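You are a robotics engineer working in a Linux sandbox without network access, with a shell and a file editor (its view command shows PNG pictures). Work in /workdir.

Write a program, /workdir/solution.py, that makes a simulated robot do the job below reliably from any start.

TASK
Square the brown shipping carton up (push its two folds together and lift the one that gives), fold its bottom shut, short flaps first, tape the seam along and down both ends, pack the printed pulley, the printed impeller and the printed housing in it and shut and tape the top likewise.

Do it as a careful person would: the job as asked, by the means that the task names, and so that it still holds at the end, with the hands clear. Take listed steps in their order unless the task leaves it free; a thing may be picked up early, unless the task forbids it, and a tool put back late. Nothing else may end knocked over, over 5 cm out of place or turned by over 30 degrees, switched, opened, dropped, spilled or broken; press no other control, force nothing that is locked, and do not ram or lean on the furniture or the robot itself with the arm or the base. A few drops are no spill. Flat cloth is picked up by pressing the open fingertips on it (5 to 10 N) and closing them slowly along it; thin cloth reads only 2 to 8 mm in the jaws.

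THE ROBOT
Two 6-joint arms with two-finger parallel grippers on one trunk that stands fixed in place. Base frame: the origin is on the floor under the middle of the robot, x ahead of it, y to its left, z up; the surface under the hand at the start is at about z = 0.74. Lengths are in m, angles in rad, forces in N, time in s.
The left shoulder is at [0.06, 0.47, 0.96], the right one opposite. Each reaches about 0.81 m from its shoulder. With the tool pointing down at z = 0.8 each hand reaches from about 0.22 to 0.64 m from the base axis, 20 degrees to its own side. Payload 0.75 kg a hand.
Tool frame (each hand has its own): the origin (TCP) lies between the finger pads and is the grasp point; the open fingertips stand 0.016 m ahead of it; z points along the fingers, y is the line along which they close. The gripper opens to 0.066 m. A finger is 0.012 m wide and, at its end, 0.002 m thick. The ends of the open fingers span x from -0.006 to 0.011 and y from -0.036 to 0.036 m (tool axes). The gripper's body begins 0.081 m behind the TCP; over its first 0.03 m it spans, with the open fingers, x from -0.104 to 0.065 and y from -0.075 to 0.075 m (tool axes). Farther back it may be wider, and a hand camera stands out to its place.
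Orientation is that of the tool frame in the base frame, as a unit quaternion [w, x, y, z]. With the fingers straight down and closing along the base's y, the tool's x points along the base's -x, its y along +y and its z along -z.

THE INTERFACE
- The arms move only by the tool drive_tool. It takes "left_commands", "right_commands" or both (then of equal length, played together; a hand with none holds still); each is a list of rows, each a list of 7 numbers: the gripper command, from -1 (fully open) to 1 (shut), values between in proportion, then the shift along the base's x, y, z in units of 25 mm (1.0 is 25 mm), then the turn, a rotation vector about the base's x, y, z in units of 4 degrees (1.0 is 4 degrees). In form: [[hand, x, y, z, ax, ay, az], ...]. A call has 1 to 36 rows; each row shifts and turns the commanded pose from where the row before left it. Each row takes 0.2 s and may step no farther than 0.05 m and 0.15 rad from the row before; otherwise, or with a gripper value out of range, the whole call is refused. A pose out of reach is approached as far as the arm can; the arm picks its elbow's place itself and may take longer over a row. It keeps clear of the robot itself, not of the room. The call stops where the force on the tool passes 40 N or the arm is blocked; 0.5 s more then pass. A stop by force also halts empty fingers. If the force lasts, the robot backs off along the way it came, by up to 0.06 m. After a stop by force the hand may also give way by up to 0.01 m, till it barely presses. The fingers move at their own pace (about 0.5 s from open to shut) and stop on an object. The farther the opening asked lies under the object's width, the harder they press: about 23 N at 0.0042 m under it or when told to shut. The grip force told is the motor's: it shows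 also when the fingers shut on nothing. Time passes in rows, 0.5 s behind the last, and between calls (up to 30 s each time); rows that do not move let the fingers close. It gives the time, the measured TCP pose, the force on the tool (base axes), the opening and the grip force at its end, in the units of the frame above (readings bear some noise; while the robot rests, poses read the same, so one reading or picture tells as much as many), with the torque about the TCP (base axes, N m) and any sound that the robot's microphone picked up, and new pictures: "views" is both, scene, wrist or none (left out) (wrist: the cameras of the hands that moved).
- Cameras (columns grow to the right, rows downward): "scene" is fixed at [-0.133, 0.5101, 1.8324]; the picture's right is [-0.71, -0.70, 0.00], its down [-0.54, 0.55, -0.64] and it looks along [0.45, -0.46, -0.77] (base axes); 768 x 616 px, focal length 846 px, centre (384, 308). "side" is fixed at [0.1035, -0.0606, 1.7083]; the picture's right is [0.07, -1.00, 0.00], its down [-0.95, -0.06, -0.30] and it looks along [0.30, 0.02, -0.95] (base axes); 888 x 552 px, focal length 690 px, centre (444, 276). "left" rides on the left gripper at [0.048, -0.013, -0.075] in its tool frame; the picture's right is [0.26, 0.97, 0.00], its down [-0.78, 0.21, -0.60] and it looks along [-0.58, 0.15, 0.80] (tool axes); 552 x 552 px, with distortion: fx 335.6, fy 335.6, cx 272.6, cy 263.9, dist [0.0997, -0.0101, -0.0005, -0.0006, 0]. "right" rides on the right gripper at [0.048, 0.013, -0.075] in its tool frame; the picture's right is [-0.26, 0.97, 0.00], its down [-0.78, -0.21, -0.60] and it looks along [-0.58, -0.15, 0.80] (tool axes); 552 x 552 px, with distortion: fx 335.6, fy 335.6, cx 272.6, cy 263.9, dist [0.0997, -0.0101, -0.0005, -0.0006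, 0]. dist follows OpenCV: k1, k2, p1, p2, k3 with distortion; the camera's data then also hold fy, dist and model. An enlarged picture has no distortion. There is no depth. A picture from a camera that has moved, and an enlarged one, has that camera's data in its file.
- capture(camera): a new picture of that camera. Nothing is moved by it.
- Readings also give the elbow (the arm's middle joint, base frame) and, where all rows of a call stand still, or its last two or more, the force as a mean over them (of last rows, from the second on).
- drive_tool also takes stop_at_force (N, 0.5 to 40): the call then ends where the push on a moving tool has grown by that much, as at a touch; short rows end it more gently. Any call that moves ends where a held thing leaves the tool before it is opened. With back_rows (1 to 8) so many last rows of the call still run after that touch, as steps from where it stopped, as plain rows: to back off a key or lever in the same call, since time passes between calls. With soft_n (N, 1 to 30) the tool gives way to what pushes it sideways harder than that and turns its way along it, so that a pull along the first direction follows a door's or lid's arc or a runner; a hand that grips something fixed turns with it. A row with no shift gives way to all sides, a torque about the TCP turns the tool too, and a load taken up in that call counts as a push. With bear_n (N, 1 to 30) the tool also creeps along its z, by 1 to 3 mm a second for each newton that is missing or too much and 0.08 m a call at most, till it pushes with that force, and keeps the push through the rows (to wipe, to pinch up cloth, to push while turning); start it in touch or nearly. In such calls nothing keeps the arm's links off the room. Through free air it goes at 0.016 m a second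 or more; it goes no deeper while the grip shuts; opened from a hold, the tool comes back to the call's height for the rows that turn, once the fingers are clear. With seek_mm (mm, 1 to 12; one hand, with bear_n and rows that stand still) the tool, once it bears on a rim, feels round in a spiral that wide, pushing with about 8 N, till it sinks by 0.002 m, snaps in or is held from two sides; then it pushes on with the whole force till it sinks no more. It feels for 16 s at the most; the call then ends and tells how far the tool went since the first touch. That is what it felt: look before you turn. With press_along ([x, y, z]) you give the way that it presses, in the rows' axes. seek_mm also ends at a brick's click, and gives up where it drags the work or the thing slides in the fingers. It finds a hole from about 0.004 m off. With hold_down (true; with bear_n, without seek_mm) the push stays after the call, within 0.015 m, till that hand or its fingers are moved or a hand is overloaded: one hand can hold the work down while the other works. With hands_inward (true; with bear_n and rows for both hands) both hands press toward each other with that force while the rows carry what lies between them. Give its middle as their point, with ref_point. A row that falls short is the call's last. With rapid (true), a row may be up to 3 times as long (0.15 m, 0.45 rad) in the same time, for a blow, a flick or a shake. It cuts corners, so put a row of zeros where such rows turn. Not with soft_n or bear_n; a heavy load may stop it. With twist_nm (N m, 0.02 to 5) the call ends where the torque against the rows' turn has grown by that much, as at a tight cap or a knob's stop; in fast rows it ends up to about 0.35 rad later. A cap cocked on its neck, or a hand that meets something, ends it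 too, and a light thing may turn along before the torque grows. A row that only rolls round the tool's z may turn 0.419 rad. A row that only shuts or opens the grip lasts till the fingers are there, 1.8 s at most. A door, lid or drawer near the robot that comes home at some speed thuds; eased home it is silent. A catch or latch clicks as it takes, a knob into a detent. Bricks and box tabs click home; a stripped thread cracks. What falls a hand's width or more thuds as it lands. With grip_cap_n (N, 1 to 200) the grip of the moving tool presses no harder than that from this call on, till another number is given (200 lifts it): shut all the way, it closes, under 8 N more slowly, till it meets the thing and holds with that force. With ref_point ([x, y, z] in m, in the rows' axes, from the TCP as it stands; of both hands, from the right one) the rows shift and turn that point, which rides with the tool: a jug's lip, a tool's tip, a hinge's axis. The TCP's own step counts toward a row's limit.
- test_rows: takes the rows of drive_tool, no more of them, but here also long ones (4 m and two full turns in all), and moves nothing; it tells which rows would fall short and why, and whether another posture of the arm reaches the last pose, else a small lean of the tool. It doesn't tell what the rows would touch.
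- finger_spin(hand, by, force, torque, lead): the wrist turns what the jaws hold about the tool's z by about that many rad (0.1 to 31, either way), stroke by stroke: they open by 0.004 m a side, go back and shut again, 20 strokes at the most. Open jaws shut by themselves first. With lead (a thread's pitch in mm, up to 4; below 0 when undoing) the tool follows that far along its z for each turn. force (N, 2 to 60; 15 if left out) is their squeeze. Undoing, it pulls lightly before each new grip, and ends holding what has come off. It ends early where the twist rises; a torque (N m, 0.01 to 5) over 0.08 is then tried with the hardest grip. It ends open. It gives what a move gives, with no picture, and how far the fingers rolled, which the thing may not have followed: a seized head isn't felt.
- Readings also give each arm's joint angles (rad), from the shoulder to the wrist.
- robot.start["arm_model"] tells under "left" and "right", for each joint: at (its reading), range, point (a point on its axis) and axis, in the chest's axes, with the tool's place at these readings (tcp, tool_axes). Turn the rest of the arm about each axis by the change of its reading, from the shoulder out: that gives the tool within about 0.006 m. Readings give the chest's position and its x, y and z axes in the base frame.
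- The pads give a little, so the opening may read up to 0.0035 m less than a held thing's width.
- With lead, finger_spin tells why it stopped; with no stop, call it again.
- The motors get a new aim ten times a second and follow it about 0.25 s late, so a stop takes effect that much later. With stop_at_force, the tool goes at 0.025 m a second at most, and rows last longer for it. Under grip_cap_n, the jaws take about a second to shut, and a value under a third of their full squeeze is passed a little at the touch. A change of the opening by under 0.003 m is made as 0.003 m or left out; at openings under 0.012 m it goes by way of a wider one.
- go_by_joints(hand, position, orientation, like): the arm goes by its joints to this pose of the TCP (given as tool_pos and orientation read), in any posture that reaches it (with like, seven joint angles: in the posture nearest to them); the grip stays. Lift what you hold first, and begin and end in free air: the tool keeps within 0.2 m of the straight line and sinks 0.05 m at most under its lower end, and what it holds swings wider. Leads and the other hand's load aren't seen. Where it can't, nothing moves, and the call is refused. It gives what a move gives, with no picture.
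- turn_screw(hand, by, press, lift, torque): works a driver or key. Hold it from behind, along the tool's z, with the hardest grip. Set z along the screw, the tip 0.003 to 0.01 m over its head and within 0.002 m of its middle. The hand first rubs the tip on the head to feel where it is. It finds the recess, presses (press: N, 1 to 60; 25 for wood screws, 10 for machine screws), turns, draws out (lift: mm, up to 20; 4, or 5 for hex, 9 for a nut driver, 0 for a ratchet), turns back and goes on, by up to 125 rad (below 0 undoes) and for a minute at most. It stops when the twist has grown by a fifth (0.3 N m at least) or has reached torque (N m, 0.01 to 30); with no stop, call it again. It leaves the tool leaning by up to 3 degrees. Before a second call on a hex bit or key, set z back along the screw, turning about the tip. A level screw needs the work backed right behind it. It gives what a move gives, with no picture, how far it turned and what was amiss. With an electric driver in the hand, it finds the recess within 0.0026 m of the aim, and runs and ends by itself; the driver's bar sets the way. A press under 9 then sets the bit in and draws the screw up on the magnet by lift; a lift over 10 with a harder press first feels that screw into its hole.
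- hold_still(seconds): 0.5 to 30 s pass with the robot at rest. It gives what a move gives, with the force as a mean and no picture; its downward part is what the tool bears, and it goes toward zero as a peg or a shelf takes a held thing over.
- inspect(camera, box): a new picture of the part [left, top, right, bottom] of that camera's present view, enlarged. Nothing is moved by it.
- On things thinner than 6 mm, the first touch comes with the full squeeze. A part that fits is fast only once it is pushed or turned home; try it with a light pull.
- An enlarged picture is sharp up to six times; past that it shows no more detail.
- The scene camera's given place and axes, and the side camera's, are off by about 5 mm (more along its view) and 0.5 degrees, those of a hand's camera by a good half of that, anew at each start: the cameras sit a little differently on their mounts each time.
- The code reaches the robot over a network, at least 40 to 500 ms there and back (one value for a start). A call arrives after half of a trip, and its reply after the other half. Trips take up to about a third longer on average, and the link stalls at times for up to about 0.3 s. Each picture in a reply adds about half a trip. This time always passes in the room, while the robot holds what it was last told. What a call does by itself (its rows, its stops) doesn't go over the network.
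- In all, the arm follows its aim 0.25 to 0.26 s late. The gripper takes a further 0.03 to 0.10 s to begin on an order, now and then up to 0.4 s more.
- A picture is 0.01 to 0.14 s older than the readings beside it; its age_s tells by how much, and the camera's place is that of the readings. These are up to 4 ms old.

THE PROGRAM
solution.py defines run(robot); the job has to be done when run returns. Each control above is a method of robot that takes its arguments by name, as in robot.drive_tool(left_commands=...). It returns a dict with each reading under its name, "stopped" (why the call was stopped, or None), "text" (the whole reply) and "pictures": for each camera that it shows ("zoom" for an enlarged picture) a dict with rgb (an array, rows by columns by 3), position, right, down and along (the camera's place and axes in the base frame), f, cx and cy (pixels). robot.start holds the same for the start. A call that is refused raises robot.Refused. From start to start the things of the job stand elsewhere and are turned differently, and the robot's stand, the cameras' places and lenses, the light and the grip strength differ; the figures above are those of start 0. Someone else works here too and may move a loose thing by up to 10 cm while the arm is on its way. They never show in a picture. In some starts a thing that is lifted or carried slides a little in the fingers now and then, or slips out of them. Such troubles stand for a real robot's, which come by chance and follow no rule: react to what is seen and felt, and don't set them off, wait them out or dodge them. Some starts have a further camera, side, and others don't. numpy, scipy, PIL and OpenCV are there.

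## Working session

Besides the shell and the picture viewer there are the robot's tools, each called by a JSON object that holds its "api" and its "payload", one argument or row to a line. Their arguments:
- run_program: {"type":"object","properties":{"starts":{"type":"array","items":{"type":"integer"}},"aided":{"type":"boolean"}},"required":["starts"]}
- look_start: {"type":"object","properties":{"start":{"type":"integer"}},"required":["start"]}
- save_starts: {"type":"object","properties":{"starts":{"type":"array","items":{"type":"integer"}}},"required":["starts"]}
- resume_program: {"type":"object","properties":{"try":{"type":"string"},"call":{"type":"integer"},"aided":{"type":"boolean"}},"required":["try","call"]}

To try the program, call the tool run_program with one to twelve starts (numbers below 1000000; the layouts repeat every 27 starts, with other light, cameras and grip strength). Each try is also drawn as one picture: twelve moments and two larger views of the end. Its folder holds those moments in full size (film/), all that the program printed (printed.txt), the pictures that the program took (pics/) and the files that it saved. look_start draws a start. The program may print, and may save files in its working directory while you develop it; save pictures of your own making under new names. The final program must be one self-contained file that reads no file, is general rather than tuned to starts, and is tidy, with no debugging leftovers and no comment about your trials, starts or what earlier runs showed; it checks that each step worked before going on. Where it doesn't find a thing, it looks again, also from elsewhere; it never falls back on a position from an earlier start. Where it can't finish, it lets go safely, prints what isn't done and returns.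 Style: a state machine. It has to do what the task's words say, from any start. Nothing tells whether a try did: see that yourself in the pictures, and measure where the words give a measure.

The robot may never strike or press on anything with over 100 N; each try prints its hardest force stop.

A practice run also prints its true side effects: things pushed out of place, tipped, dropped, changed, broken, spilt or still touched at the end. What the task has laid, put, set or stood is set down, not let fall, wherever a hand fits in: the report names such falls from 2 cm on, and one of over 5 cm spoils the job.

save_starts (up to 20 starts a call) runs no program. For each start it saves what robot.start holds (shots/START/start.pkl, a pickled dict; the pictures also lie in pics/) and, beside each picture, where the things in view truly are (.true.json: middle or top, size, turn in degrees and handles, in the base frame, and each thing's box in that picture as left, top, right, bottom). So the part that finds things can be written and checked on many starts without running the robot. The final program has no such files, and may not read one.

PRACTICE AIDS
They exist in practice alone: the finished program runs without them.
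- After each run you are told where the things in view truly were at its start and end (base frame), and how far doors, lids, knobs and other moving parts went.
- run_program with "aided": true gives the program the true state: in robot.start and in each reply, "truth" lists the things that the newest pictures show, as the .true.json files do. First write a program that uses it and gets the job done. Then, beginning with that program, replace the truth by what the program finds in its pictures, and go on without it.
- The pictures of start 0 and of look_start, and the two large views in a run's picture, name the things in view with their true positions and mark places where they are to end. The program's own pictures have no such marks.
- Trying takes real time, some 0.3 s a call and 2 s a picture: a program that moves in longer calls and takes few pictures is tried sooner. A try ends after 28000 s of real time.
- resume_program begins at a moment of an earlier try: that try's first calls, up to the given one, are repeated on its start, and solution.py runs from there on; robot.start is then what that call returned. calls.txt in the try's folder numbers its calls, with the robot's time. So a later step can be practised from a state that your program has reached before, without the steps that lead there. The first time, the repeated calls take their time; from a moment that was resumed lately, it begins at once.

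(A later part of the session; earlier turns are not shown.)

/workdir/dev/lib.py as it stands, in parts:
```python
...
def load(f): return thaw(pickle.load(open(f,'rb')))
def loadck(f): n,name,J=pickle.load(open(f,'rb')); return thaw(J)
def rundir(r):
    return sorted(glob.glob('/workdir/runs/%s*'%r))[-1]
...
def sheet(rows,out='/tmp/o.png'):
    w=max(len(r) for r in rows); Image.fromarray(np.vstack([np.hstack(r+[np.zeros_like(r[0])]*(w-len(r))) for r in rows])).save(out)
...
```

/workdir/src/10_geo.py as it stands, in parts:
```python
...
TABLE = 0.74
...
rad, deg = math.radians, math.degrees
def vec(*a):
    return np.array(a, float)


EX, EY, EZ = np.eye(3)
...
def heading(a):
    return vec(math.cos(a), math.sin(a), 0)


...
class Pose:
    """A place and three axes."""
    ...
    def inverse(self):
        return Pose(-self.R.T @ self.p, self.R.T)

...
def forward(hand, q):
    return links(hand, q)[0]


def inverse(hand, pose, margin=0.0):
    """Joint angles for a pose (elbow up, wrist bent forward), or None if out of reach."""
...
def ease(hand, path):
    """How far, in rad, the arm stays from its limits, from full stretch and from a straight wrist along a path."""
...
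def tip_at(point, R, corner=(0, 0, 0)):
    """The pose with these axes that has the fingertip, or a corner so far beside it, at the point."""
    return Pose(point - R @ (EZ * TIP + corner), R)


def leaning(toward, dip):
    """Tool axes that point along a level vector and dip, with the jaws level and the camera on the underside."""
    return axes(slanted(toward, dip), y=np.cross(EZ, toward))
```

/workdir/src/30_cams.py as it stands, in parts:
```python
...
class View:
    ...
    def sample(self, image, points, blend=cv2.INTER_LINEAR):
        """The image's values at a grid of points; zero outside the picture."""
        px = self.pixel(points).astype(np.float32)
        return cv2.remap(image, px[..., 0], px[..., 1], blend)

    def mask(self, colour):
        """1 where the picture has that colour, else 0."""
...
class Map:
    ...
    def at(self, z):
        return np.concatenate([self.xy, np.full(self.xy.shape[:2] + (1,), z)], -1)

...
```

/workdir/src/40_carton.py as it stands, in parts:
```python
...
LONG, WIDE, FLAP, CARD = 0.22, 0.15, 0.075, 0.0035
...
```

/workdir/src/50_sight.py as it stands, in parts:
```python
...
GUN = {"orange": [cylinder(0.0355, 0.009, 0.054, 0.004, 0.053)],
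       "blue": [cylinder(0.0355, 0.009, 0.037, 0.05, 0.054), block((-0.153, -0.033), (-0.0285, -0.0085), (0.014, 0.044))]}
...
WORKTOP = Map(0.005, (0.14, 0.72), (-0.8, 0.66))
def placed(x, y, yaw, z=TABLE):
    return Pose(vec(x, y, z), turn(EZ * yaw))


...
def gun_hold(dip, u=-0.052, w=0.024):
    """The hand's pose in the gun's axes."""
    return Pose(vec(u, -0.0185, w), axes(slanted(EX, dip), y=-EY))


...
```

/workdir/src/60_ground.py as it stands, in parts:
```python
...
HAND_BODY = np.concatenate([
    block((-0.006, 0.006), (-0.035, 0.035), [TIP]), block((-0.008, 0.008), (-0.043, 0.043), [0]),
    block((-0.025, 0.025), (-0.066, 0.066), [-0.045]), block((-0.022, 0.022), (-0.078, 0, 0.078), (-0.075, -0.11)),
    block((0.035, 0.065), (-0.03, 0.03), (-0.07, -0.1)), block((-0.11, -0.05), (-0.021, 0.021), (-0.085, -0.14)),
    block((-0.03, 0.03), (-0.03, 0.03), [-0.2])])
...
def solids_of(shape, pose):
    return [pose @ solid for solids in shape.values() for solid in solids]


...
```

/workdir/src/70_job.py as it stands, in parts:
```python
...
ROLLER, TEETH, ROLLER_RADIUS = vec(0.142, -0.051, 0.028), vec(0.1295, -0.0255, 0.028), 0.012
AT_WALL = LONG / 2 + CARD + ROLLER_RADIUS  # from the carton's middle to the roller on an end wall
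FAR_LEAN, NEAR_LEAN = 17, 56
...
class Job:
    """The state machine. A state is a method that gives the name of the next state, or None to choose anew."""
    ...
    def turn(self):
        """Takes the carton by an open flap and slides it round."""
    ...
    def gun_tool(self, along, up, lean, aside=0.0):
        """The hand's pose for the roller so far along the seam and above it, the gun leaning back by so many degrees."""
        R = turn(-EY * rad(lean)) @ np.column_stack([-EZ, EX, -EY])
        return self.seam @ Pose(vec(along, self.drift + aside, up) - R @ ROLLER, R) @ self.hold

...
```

View /tmp/o.png

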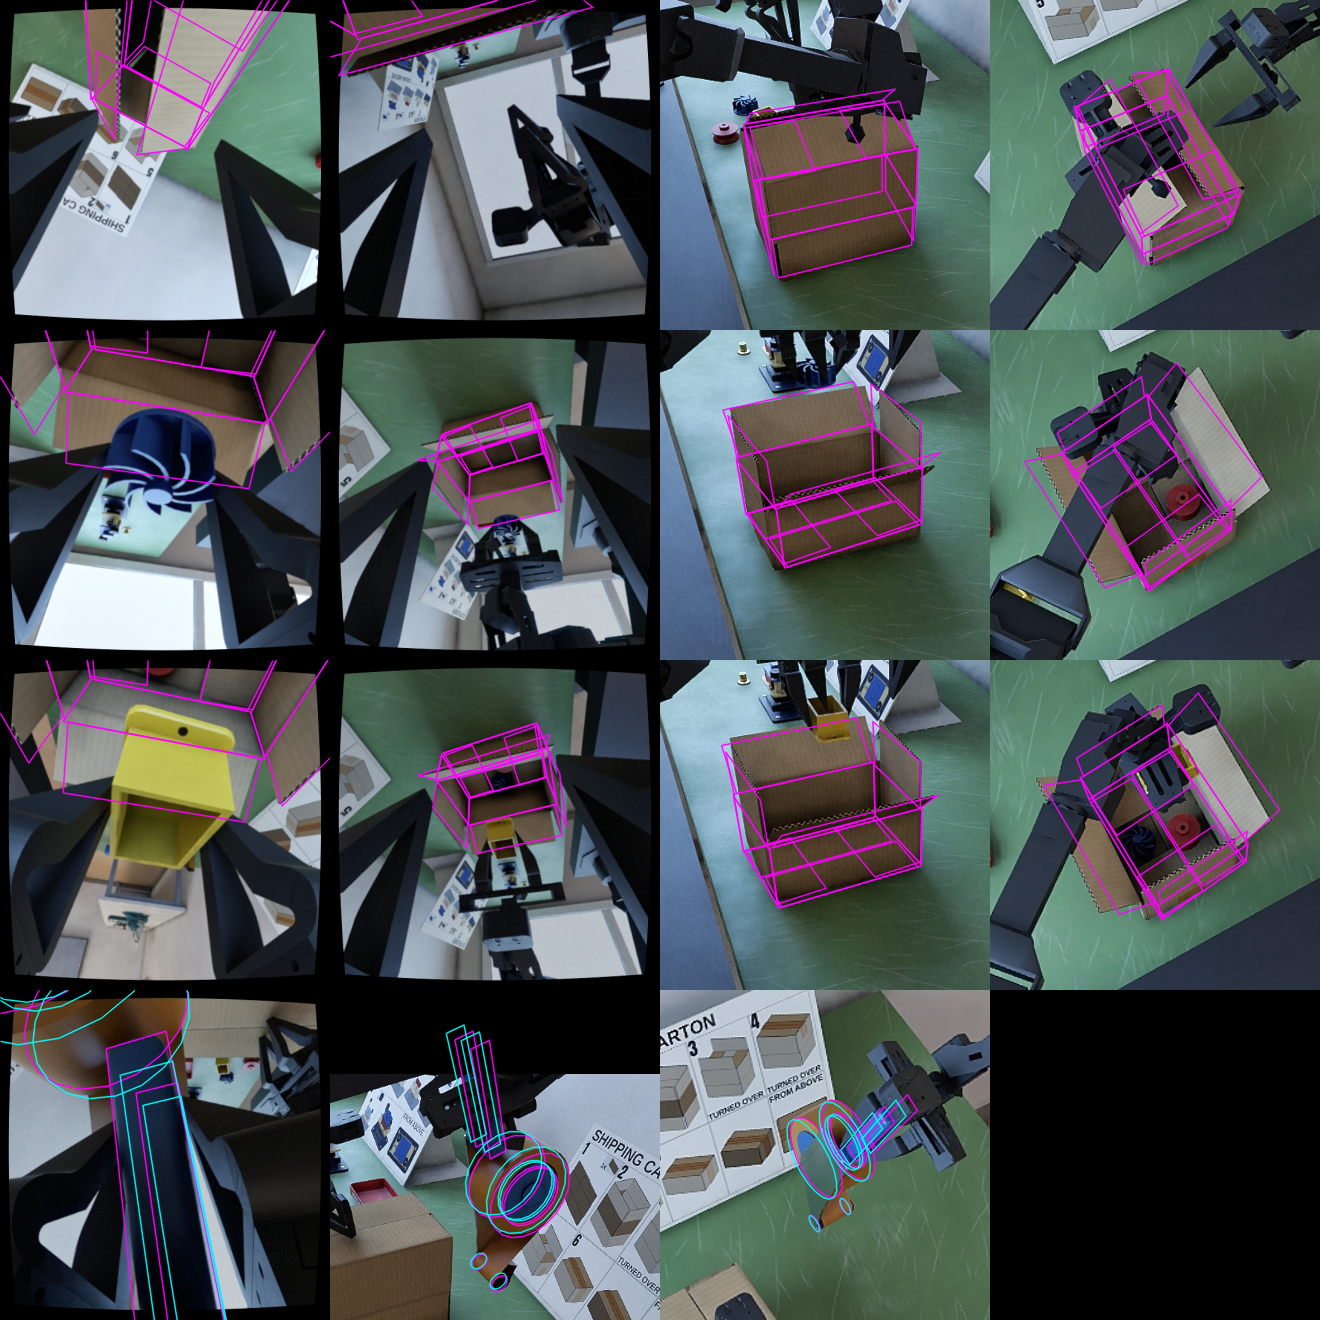

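```bash
cd /workdir && cat > dev/t.py <<'E'
exec(open('/workdir/dev/lib.py').read())
J=Job.__new__(Job); J.drift=0
def paths(J):
    return dict(show=[J.gun_tool(.09,.03,FAR_LEAN,-.22)],come=[J.gun_tool(.145,.02,FAR_LEAN,a) for a in(-.12,0)],far=[J.gun_tool(AT_WALL+.018,z,FAR_LEAN) for z in(-.056,0,.026)],top=[J.gun_tool(x,.012,8) for x in(.08,0,-.1)],near=[J.gun_tool(-AT_WALL-.018,z,l) for z,l in((.022,30),(-.018,56),(-.056,56))])
for name,top in(('bottom',.74+.1263+.053),('top',.74+.106)):
  for hold in(gun_hold(42),gun_hold(39,-.054,.013),gun_hold(47)):
    J.hold=hold; print(name,round(deg(math.asin(-hold.R[2,2]))))
    for x in(.36,.38,.40):
        out=[]
        for y in(0,-.03,-.06,-.09,-.12):
            J.seam=placed(x,y,0,top); P=paths(J); e={k:ease('right',p) for k,p in P.items()}; k=min(e,key=e.get); out.append('%s %.2f'%(k,e[k]))
        pts=np.concatenate([np.concatenate([p@HAND_BODY]+solids_of(GUN,p@hold.inverse())) for p in P['near']]); c=np.hypot(np.maximum(pts[:,0]-.162,0),np.maximum(pts[:,2]-.85,0)).min()
        print('  x',x,out,'stand %.3f'%c, 'far x %.3f'%max(s[:,0].max() for p in P['far'] for s in solids_of(GUN,p@hold.inverse())))
E
python dev/t.py
```

```text
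bottom 42
  x 0.36 ['far -0.01', 'far 0.12', 'far 0.20', 'far 0.27', 'far 0.32'] stand 0.069 far x 0.584
  x 0.38 ['come -1.00', 'far 0.03', 'far 0.13', 'far 0.21', 'far 0.26'] stand 0.071 far x 0.604
  x 0.4 ['come -1.00', 'come -1.00', 'far 0.04', 'far 0.13', 'far 0.20'] stand 0.075 far x 0.624
bottom 39
  x 0.36 ['come -1.00', 'far 0.02', 'far 0.14', 'far 0.21', 'far 0.27'] stand 0.069 far x 0.584
  x 0.38 ['come -1.00', 'come -1.00', 'far 0.05', 'far 0.15', 'far 0.21'] stand 0.071 far x 0.604
  x 0.4 ['come -1.00', 'come -1.00', 'far -1.00', 'far 0.06', 'far 0.14'] stand 0.075 far x 0.624
bottom 47
  x 0.36 ['far 0.09', 'far 0.18', 'far 0.25', 'far 0.30', 'far 0.35'] stand 0.069 far x 0.584
  x 0.38 ['far -0.04', 'far 0.10', 'far 0.19', 'far 0.25', 'far 0.30'] stand 0.071 far x 0.604
  x 0.4 ['come -1.00', 'far -0.01', 'near -1.00', 'near -1.00', 'near -1.00'] stand 0.075 far x 0.624
top 42
  x 0.36 ['far 0.22', 'far 0.30', 'near 0.32', 'near 0.33', 'near 0.34'] stand 0.000 far x 0.584
  x 0.38 ['far 0.16', 'far 0.24', 'near 0.28', 'near 0.28', 'near 0.29'] stand 0.005 far x 0.604
  x 0.4 ['far 0.07', 'far 0.17', 'far 0.25', 'near 0.24', 'near -1.00'] stand 0.011 far x 0.624
top 39
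  x 0.36 ['far 0.16', 'far 0.24', 'far 0.31', 'far 0.37', 'near 0.41'] stand 0.000 far x 0.584
  x 0.38 ['far 0.07', 'far 0.18', 'far 0.26', 'far 0.32', 'far 0.37'] stand 0.005 far x 0.604
  x 0.4 ['far -0.07', 'far 0.10', 'far 0.19', 'far 0.26', 'far 0.31'] stand 0.011 far x 0.624
top 47
  x 0.36 ['near 0.21', 'near 0.20', 'near 0.20', 'near 0.20', 'near 0.21'] stand 0.000 far x 0.584
  x 0.38 ['near 0.17', 'near 0.16', 'near 0.15', 'near 0.15', 'near -1.00'] stand 0.005 far x 0.604
  x 0.4 ['near -1.00', 'near -1.00', 'near -1.00', 'near -1.00', 'near -1.00'] stand 0.011 far x 0.624
```

```bash
cd /workdir && cat > dev/t.py <<'E'
exec(open('/workdir/dev/lib.py').read())
J=Job.__new__(Job); J.drift=0
def paths(J):
    T=J.gun_tool; W=AT_WALL
    return dict(come=[T(.135,.025,30,a) for a in(-.12,0)],pre=[T(W+.018,-.02,22),T(W+.018,-.056,17)],far=[T(W,-.056,17),T(W,-.022,18),T(W,-.01,20),T(W+.002,.0,23),T(W+.002,.026,26)],top=[T(.104,.026,20),T(.102,.012,17),T(.08,.012,12),T(0,.012,8),T(-.1,.012,8)])
for name,top in(('bottom',.74+.1263+.053),):
  for hold in(gun_hold(42),gun_hold(39,-.054,.013),gun_hold(36)):
    J.hold=hold; print(name,round(deg(math.asin(-hold.R[2,2]))))
    for x in(.36,.38,.40):
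        out=[]
        for y in(-.02,-.04,-.06):
            J.seam=placed(x,y,0,top); P=paths(J); e={k:ease('right',p) for k,p in P.items()}; k=min(e,key=e.get); out.append('%s %.2f'%(k,e[k]))
        print('  x',x,out)
for az in(0,-12,-24):
  for x in(.36,.38,.40): print('left az',az,x,[round(ease('left',[tip_at(vec(x-.03,y,.92),leaning(heading(rad(az)),55))]),2) for y in(-.02,-.04,-.06,-.08)])
# clearance of the gun from the far top edge
for z,l in((-.056,17),(-.056,20),(-.04,20),(-.022,20),(-.022,25),(-.01,25),(-.01,30),(0,30)):
    R=turn(-EY*rad(l))@np.column_stack([-EZ,EX,-EY]); G=Pose(vec(AT_WALL,0,z)-R@ROLLER,R); e=G.inverse()@vec(LONG/2+CARD,0,0); print(z,l,'edge in gun axes',(e[:2]*1e3).round())
E
python dev/t.py; python - <<'E'
exec(open('/workdir/dev/lib.py').read())
for r in('048_start15','048_start0','048_start3'):
    J=loadck(sorted(glob.glob(rundir(r)+'/ck_*turn*'))[0]); print(r,J.ground.edge,J.ground.depth,J.middle,J.shelf)
E
```

```text
bottom 42
  x 0.36 ['top 0.23', 'top 0.28', 'top 0.32']
  x 0.38 ['top 0.17', 'top 0.22', 'top 0.27']
  x 0.4 ['top 0.09', 'top 0.16', 'top 0.21']
bottom 39
  x 0.36 ['top 0.16', 'top 0.21', 'top 0.26']
  x 0.38 ['top 0.08', 'top 0.15', 'top 0.21']
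  x 0.4 ['top -0.03', 'top 0.07', 'top 0.14']
bottom 36
  x 0.36 ['top 0.16', 'top 0.21', 'top 0.26']
  x 0.38 ['top 0.08', 'top 0.15', 'top 0.21']
  x 0.4 ['top -0.04', 'top 0.07', 'top 0.14']
left az 0 0.36 [np.float64(0.36), np.float64(0.29), np.float64(0.21), np.float64(0.11)]
left az 0 0.38 [np.float64(0.34), np.float64(0.27), np.float64(0.18), np.float64(0.07)]
left az 0 0.4 [np.float64(0.31), np.float64(0.24), np.float64(0.15), np.float64(0.02)]
left az -12 0.36 [np.float64(0.43), np.float64(0.37), np.float64(0.31), np.float64(0.23)]
left az -12 0.38 [np.float64(0.41), np.float64(0.35), np.float64(0.29), np.float64(0.21)]
left az -12 0.4 [np.float64(0.39), np.float64(0.33), np.float64(0.26), np.float64(0.18)]
left az -24 0.36 [np.float64(0.49), np.float64(0.44), np.float64(0.38), np.float64(0.32)]
left az -24 0.38 [np.float64(0.47), np.float64(0.42), np.float64(0.36), np.float64(0.29)]
left az -24 0.4 [np.float64(0.45), np.float64(0.39), np.float64(0.33), np.float64(0.27)]
-0.056 17 edge in gun axes [ 85. -46.]
-0.056 20 edge in gun axes [ 85. -43.]
-0.04 20 edge in gun axes [100. -49.]
-0.022 20 edge in gun axes [117. -55.]
-0.022 25 edge in gun axes [117. -53.]
-0.01 25 edge in gun axes [128. -58.]
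-0.01 30 edge in gun axes [127. -56.]
0 30 edge in gun axes [136. -61.]
048_start15 0.14 0.16000000000000003 0.375 0.34
048_start0 0.2400000000000001 0.6300000000000004 0.395 0.34
048_start3 0.2300000000000001 0.5900000000000004 0.395 0.34
```

```bash
cd /workdir && cat > dev/t.py <<'E'
exec(open('/workdir/dev/lib.py').read())
rows=[]
for r in('048_start15','048_start0','048_start3'):
    d=load(rundir(r)+'/cflat_043.pkl'); V=d['views']; J=loadck(rundir(r)+'/ck_043_choose.pkl'); P=WORKTOP.at(TABLE)
    yes=sum(v.sample(v.mask('table'),P) for v in V); n=sum(v.sample(np.ones(v.rgb.shape[:2],np.float32),P) for v in V)
    col=np.median([np.where(v.sample(np.ones(v.rgb.shape[:2],np.float32),P)[...,None]>.99,v.sample(v.rgb,P),np.nan) for v in V],0) if 0 else np.nanmedian([np.where(v.sample(np.ones(v.rgb.shape[:2],np.float32),P)[...,None]>.99,v.sample(v.rgb,P),np.nan) for v in V],0)
    g=lambda a:np.dstack([np.clip(a*255,0,255).astype(np.uint8)]*3)
    rows.append([cv2.resize(x[::-1,::-1],None,fx=1.5,fy=1.5,interpolation=cv2.INTER_NEAREST) for x in(np.nan_to_num(col).astype(np.uint8),g(yes/(n+.01)),g((J.ground.heights-TABLE)*5))])
sheet(rows)
E
python dev/t.py 2>/dev/null
```

```text
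(no output)
```

View /tmp/o.png

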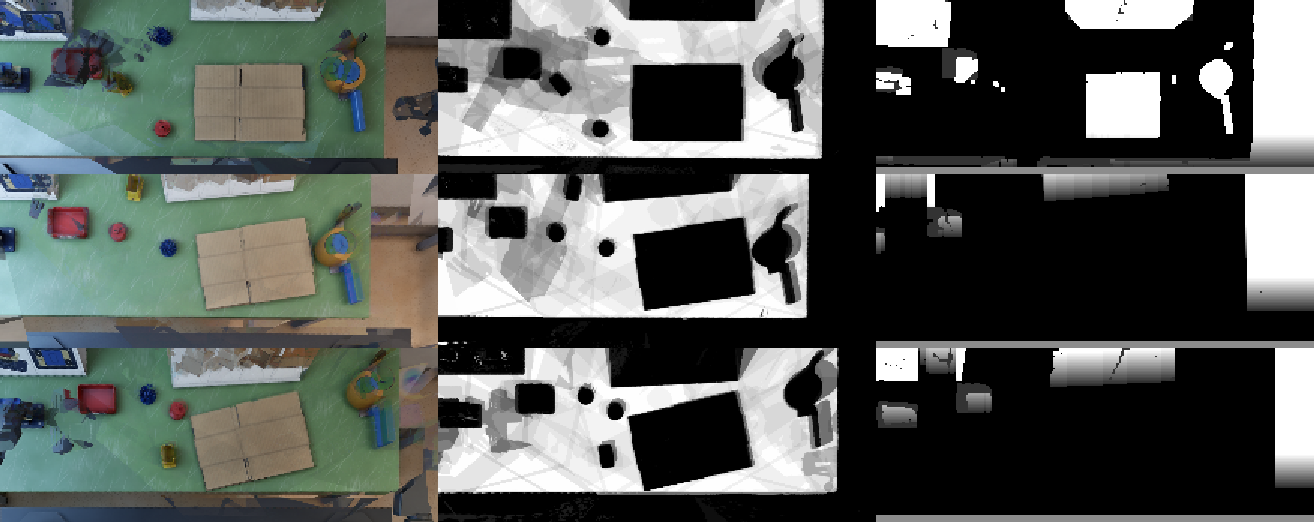

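```bash
cd /workdir && sed -n 33,42p runs/049_start15/printed.txt | cut -c1-170; python - <<'E'
exec(open('/workdir/dev/lib.py').read())
R=rundir('049'); L=pickle.load(open(R+'/log.pkl','rb')); J=loadck(R+'/ck_330_tape_far_wall.pkl')
for l in L:
    if 330<l['n']<=372:
        r=l['r']; h='right'; P=J.seam.inverse()@forward(h,np.delete(r[h+'_joint angles'],2)+l['zero'][h])@J.hold.inverse(); Q=J.seam.inverse()@forward(h,l['aim'][h])@J.hold.inverse()
        print(l['n'],l['state'][5:9],'%.1f'%r['clock'],((P@ROLLER)*1e3).round().astype(int),((Q@ROLLER)*1e3).round().astype(int),l['push'][h].round(),r['right_finger_gap'],r.get('heard') or '')
print([l['r']['text'][-200:] for l in L if l['r'].get('heard')][0])
E
```

```text
    find #410 BOT(381,72) y180 sq92 f[90, 90, 92, 90] | true TOP(375,76) y0 sq88 f[1, 0, 0, 0] d77 MISSEEN
>spread #410 t=615
    find #428 TOP(378,74) y-1 sq88 f[-46, 1, -46, 0] | true TOP(374,79) y-1 sq88 f[-46, 0, -46, 0] d8 
>pack #428 t=643
    pulley #434 [255. 340.] err [ 3. -4.] False  
    pulley #458 [354.  42.] err [ 4. -4.] False 6 
    find #463 TOP(379,73) y-1 sq88 f[-46, 2, -46, -2] | true TOP(374,78) y-1 sq88 f[-46, 0, -46, 0] d9 
>pack #463 t=682
    impeller #469 [318. 441.] err [ 5. -5.] False  
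    follow #479 TOP(385,85) y5 sq88 f[-46, 2, -46, -2] | true TOP(374,78) y-1 sq88 f[-46, 0, -46, 0] d32 MISSEEN
331 far_ 491.5 [140   4 -67] [144   0 -56] [0. 0. 0.] 0.0219 
332 far_ 492.6 [144  -2 -58] [144   0 -56] [0. 0. 0.] 0.0219 
333 far_ 493.4 [143  -2 -53] [144   0 -56] [0. 0. 0.] 0.0219 
334 far_ 494.3 [145   4 -46] [144   0 -56] [0. 0. 0.] 0.0219 
335 far_ 496.1 [126   0 -56] [126   0 -56] [-2. -0.  0.] 0.0219 
336 far_ 497.0 [119   5 -56] [126   0 -56] [-5. -0.  1.] 0.0224 
337 far_ 498.3 [112   9 -34] [126   0 -40] [-5. -0.  1.] 0.0227 rip
338 far_ 499.6 [111  11 -17] [125   0 -22] [-5. -0.  1.] 0.0227 rip
339 far_ 501.5 [127   4  32] [128   0  26] [0. 0. 2.] 0.0219 
340 seam 502.6 [105   1  20] [104   0  26] [0. 0. 0.] 0.0219 
341 seam 504.3 [100   1   8] [102  -1  12] [ 0.  0. -8.] 0.0219 rip
342 seam 505.4 [74 -1  9] [80 -1 12] [-1. -0. -8.] 0.0219 rip
343 seam 506.5 [55  1  9] [60 -1 12] [-1. -0. -8.] 0.0219 rip
344 seam 508.0 [55  1  8] [60 -1 12] [-1. -0. -8.] 0.0219 
345 seam 508.9 [56  1 10] [60 -1 12] [-1. -0. -8.] 0.0219 
346 seam 514.4 [54  1  8] [60 -1 12] [-1. -0. -8.] 0.0219 
347 seam 515.7 [54  1  9] [60 -1 12] [-1. -0. -8.] 0.0219 
348 seam 517.1 [53  2  9] [60 -1 12] [-1. -0. -8.] 0.0219 
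349 seam 518.2 [36  0  8] [40 -1 12] [-1. -0. -8.] 0.0219 rip
350 seam 519.3 [16 -1  9] [20 -1 12] [-1. -0. -8.] 0.0219 rip
351 seam 520.4 [-5 -1  9] [ 0 -1 12] [-1. -0. -8.] 0.0219 rip
352 seam 521.5 [-24   1   9] [-20   0  12] [-1. -0. -8.] 0.0219 rip
353 seam 522.6 [-45   0   9] [-40   0  12] [-1. -0. -8.] 0.0219 rip
354 seam 523.7 [-64   1   9] [-60  -1  12] [-1. -0. -8.] 0.0219 rip
355 seam 524.8 [-86   0   9] [-80  -1  12] [-1. -0. -8.] 0.0219 rip
356 seam 525.9 [-107    1    9] [-100   -1   12] [-1. -0. -8.] 0.0219 rip
357 seam 529.2 [-140   -3   20] [-143   -2   22] [0. 0. 0.] 0.0219 
358 near 531.9 [-138    0  -14] [-143   -2  -18] [0. 0. 0.] 0.0216 
359 near 532.8 [-143   -2  -20] [-143   -2  -18] [0. 0. 0.] 0.0216 
360 near 533.7 [-144   -2  -18] [-143   -2  -18] [0. 0. 0.] 0.0216 
361 near 535.2 [-126    0  -14] [-125   -2  -18] [2. 0. 0.] 0.0216 rip
362 near 536.1 [-122    0  -11] [-125   -2  -18] [ 5.  0. -1.] 0.0219 
363 near 537.4 [-120   -2  -29] [-125   -2  -36] [ 5.  0. -1.] 0.0221 rip
364 near 538.6 [-120   -1  -50] [-125   -2  -56] [ 5.  0. -1.] 0.0221 rip
365  539.7 [-117   -2  -52] [-120   -2  -54] [ 4.  0. -2.] 0.0224 
366  540.8 [-117   -2  -51] [-122   -2  -53] [ 4.  0. -2.] 0.0224 
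367  541.9 [-116   -2  -51] [-125   -2  -52] [ 4.  0. -2.] 0.0224 snap
368  543.4 [-118    0  -49] [-125   -2  -52] [0. 0. 0.] 0.0224 
369  544.7 [-142   -1  -43] [-145   -2  -42] [0. 0. 0.] 0.0224 
370  546.2 [-142    0   47] [-145   -2   48] [0. 0. 0.] 0.0224 
371  547.7 [-142    0   49] [-145   -2   48] [0. 0. 0.] 0.0224 
372  548.8 [-142    0   49] [-145   -2   48] [0. 0. 0.] 0.0224 
999, -0.336, 1.1961]
right joints allow a turn about the tool's z of: [4.014, -2.094]
chest position: [0.0002, -0.0002, 0.96]
chest axes: [[1.0, 0.0, 0.0], [0.0, 1.0, 0.0], [0.0, 0.0, 1.0]]
heard: rip
```

```bash
cd /workdir; ls; wc -l src/*.py dev/*.py; cat dev/mk.sh
```

```text
__pycache__
dev
mont.py
pics
runs
shots
solution.py
src
start0
summ.py
   166 src/10_geo.py
   189 src/20_arms.py
   230 src/30_cams.py
    83 src/40_carton.py
   237 src/50_sight.py
    69 src/60_ground.py
   804 src/70_job.py
    54 dev/a1.py
    33 dev/a2.py
    13 dev/a3.py
    27 dev/a4.py
    19 dev/a5.py
    10 dev/a6.py
     8 dev/a7.py
     5 dev/a8.py
    68 dev/base.py
    26 dev/cam.py
    11 dev/dbg.py
    74 dev/dry.py
    28 dev/e1.py
   117 dev/e10.py
    11 dev/e11.py
    38 dev/e12.py
    73 dev/e13.py
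    25 dev/e14.py
    12 dev/e15.py
    21 dev/e2.py
    18 dev/e3.py
    18 dev/e4.py
    20 dev/e5.py
    24 dev/e6.py
    26 dev/e7.py
    39 dev/e8.py
    18 dev/e9.py
   112 dev/h.py
   123 dev/j.py
    28 dev/kin.py
    10 dev/lg.py
    28 dev/lib.py
    20 dev/old.py
    21 dev/r1.py
     9 dev/shots.py
     9 dev/t.py
    10 dev/x.py
  2984 total
#!/bin/bash
# usage: dev/mk.sh [-r checkpoint.pkl] files...
cd /workdir; R=""
if [ "$1" = "-r" ]; then R=$2; shift 2; fi
cat "$@" > solution.py
if [ -n "$R" ]; then python - "$R" >> solution.py <<'P'
import sys,zlib,base64
print("\nRESUME=%r"%base64.b64encode(zlib.compress(open(sys.argv[1],'rb').read())).decode())
P
fi
python -m py_compile solution.py
```

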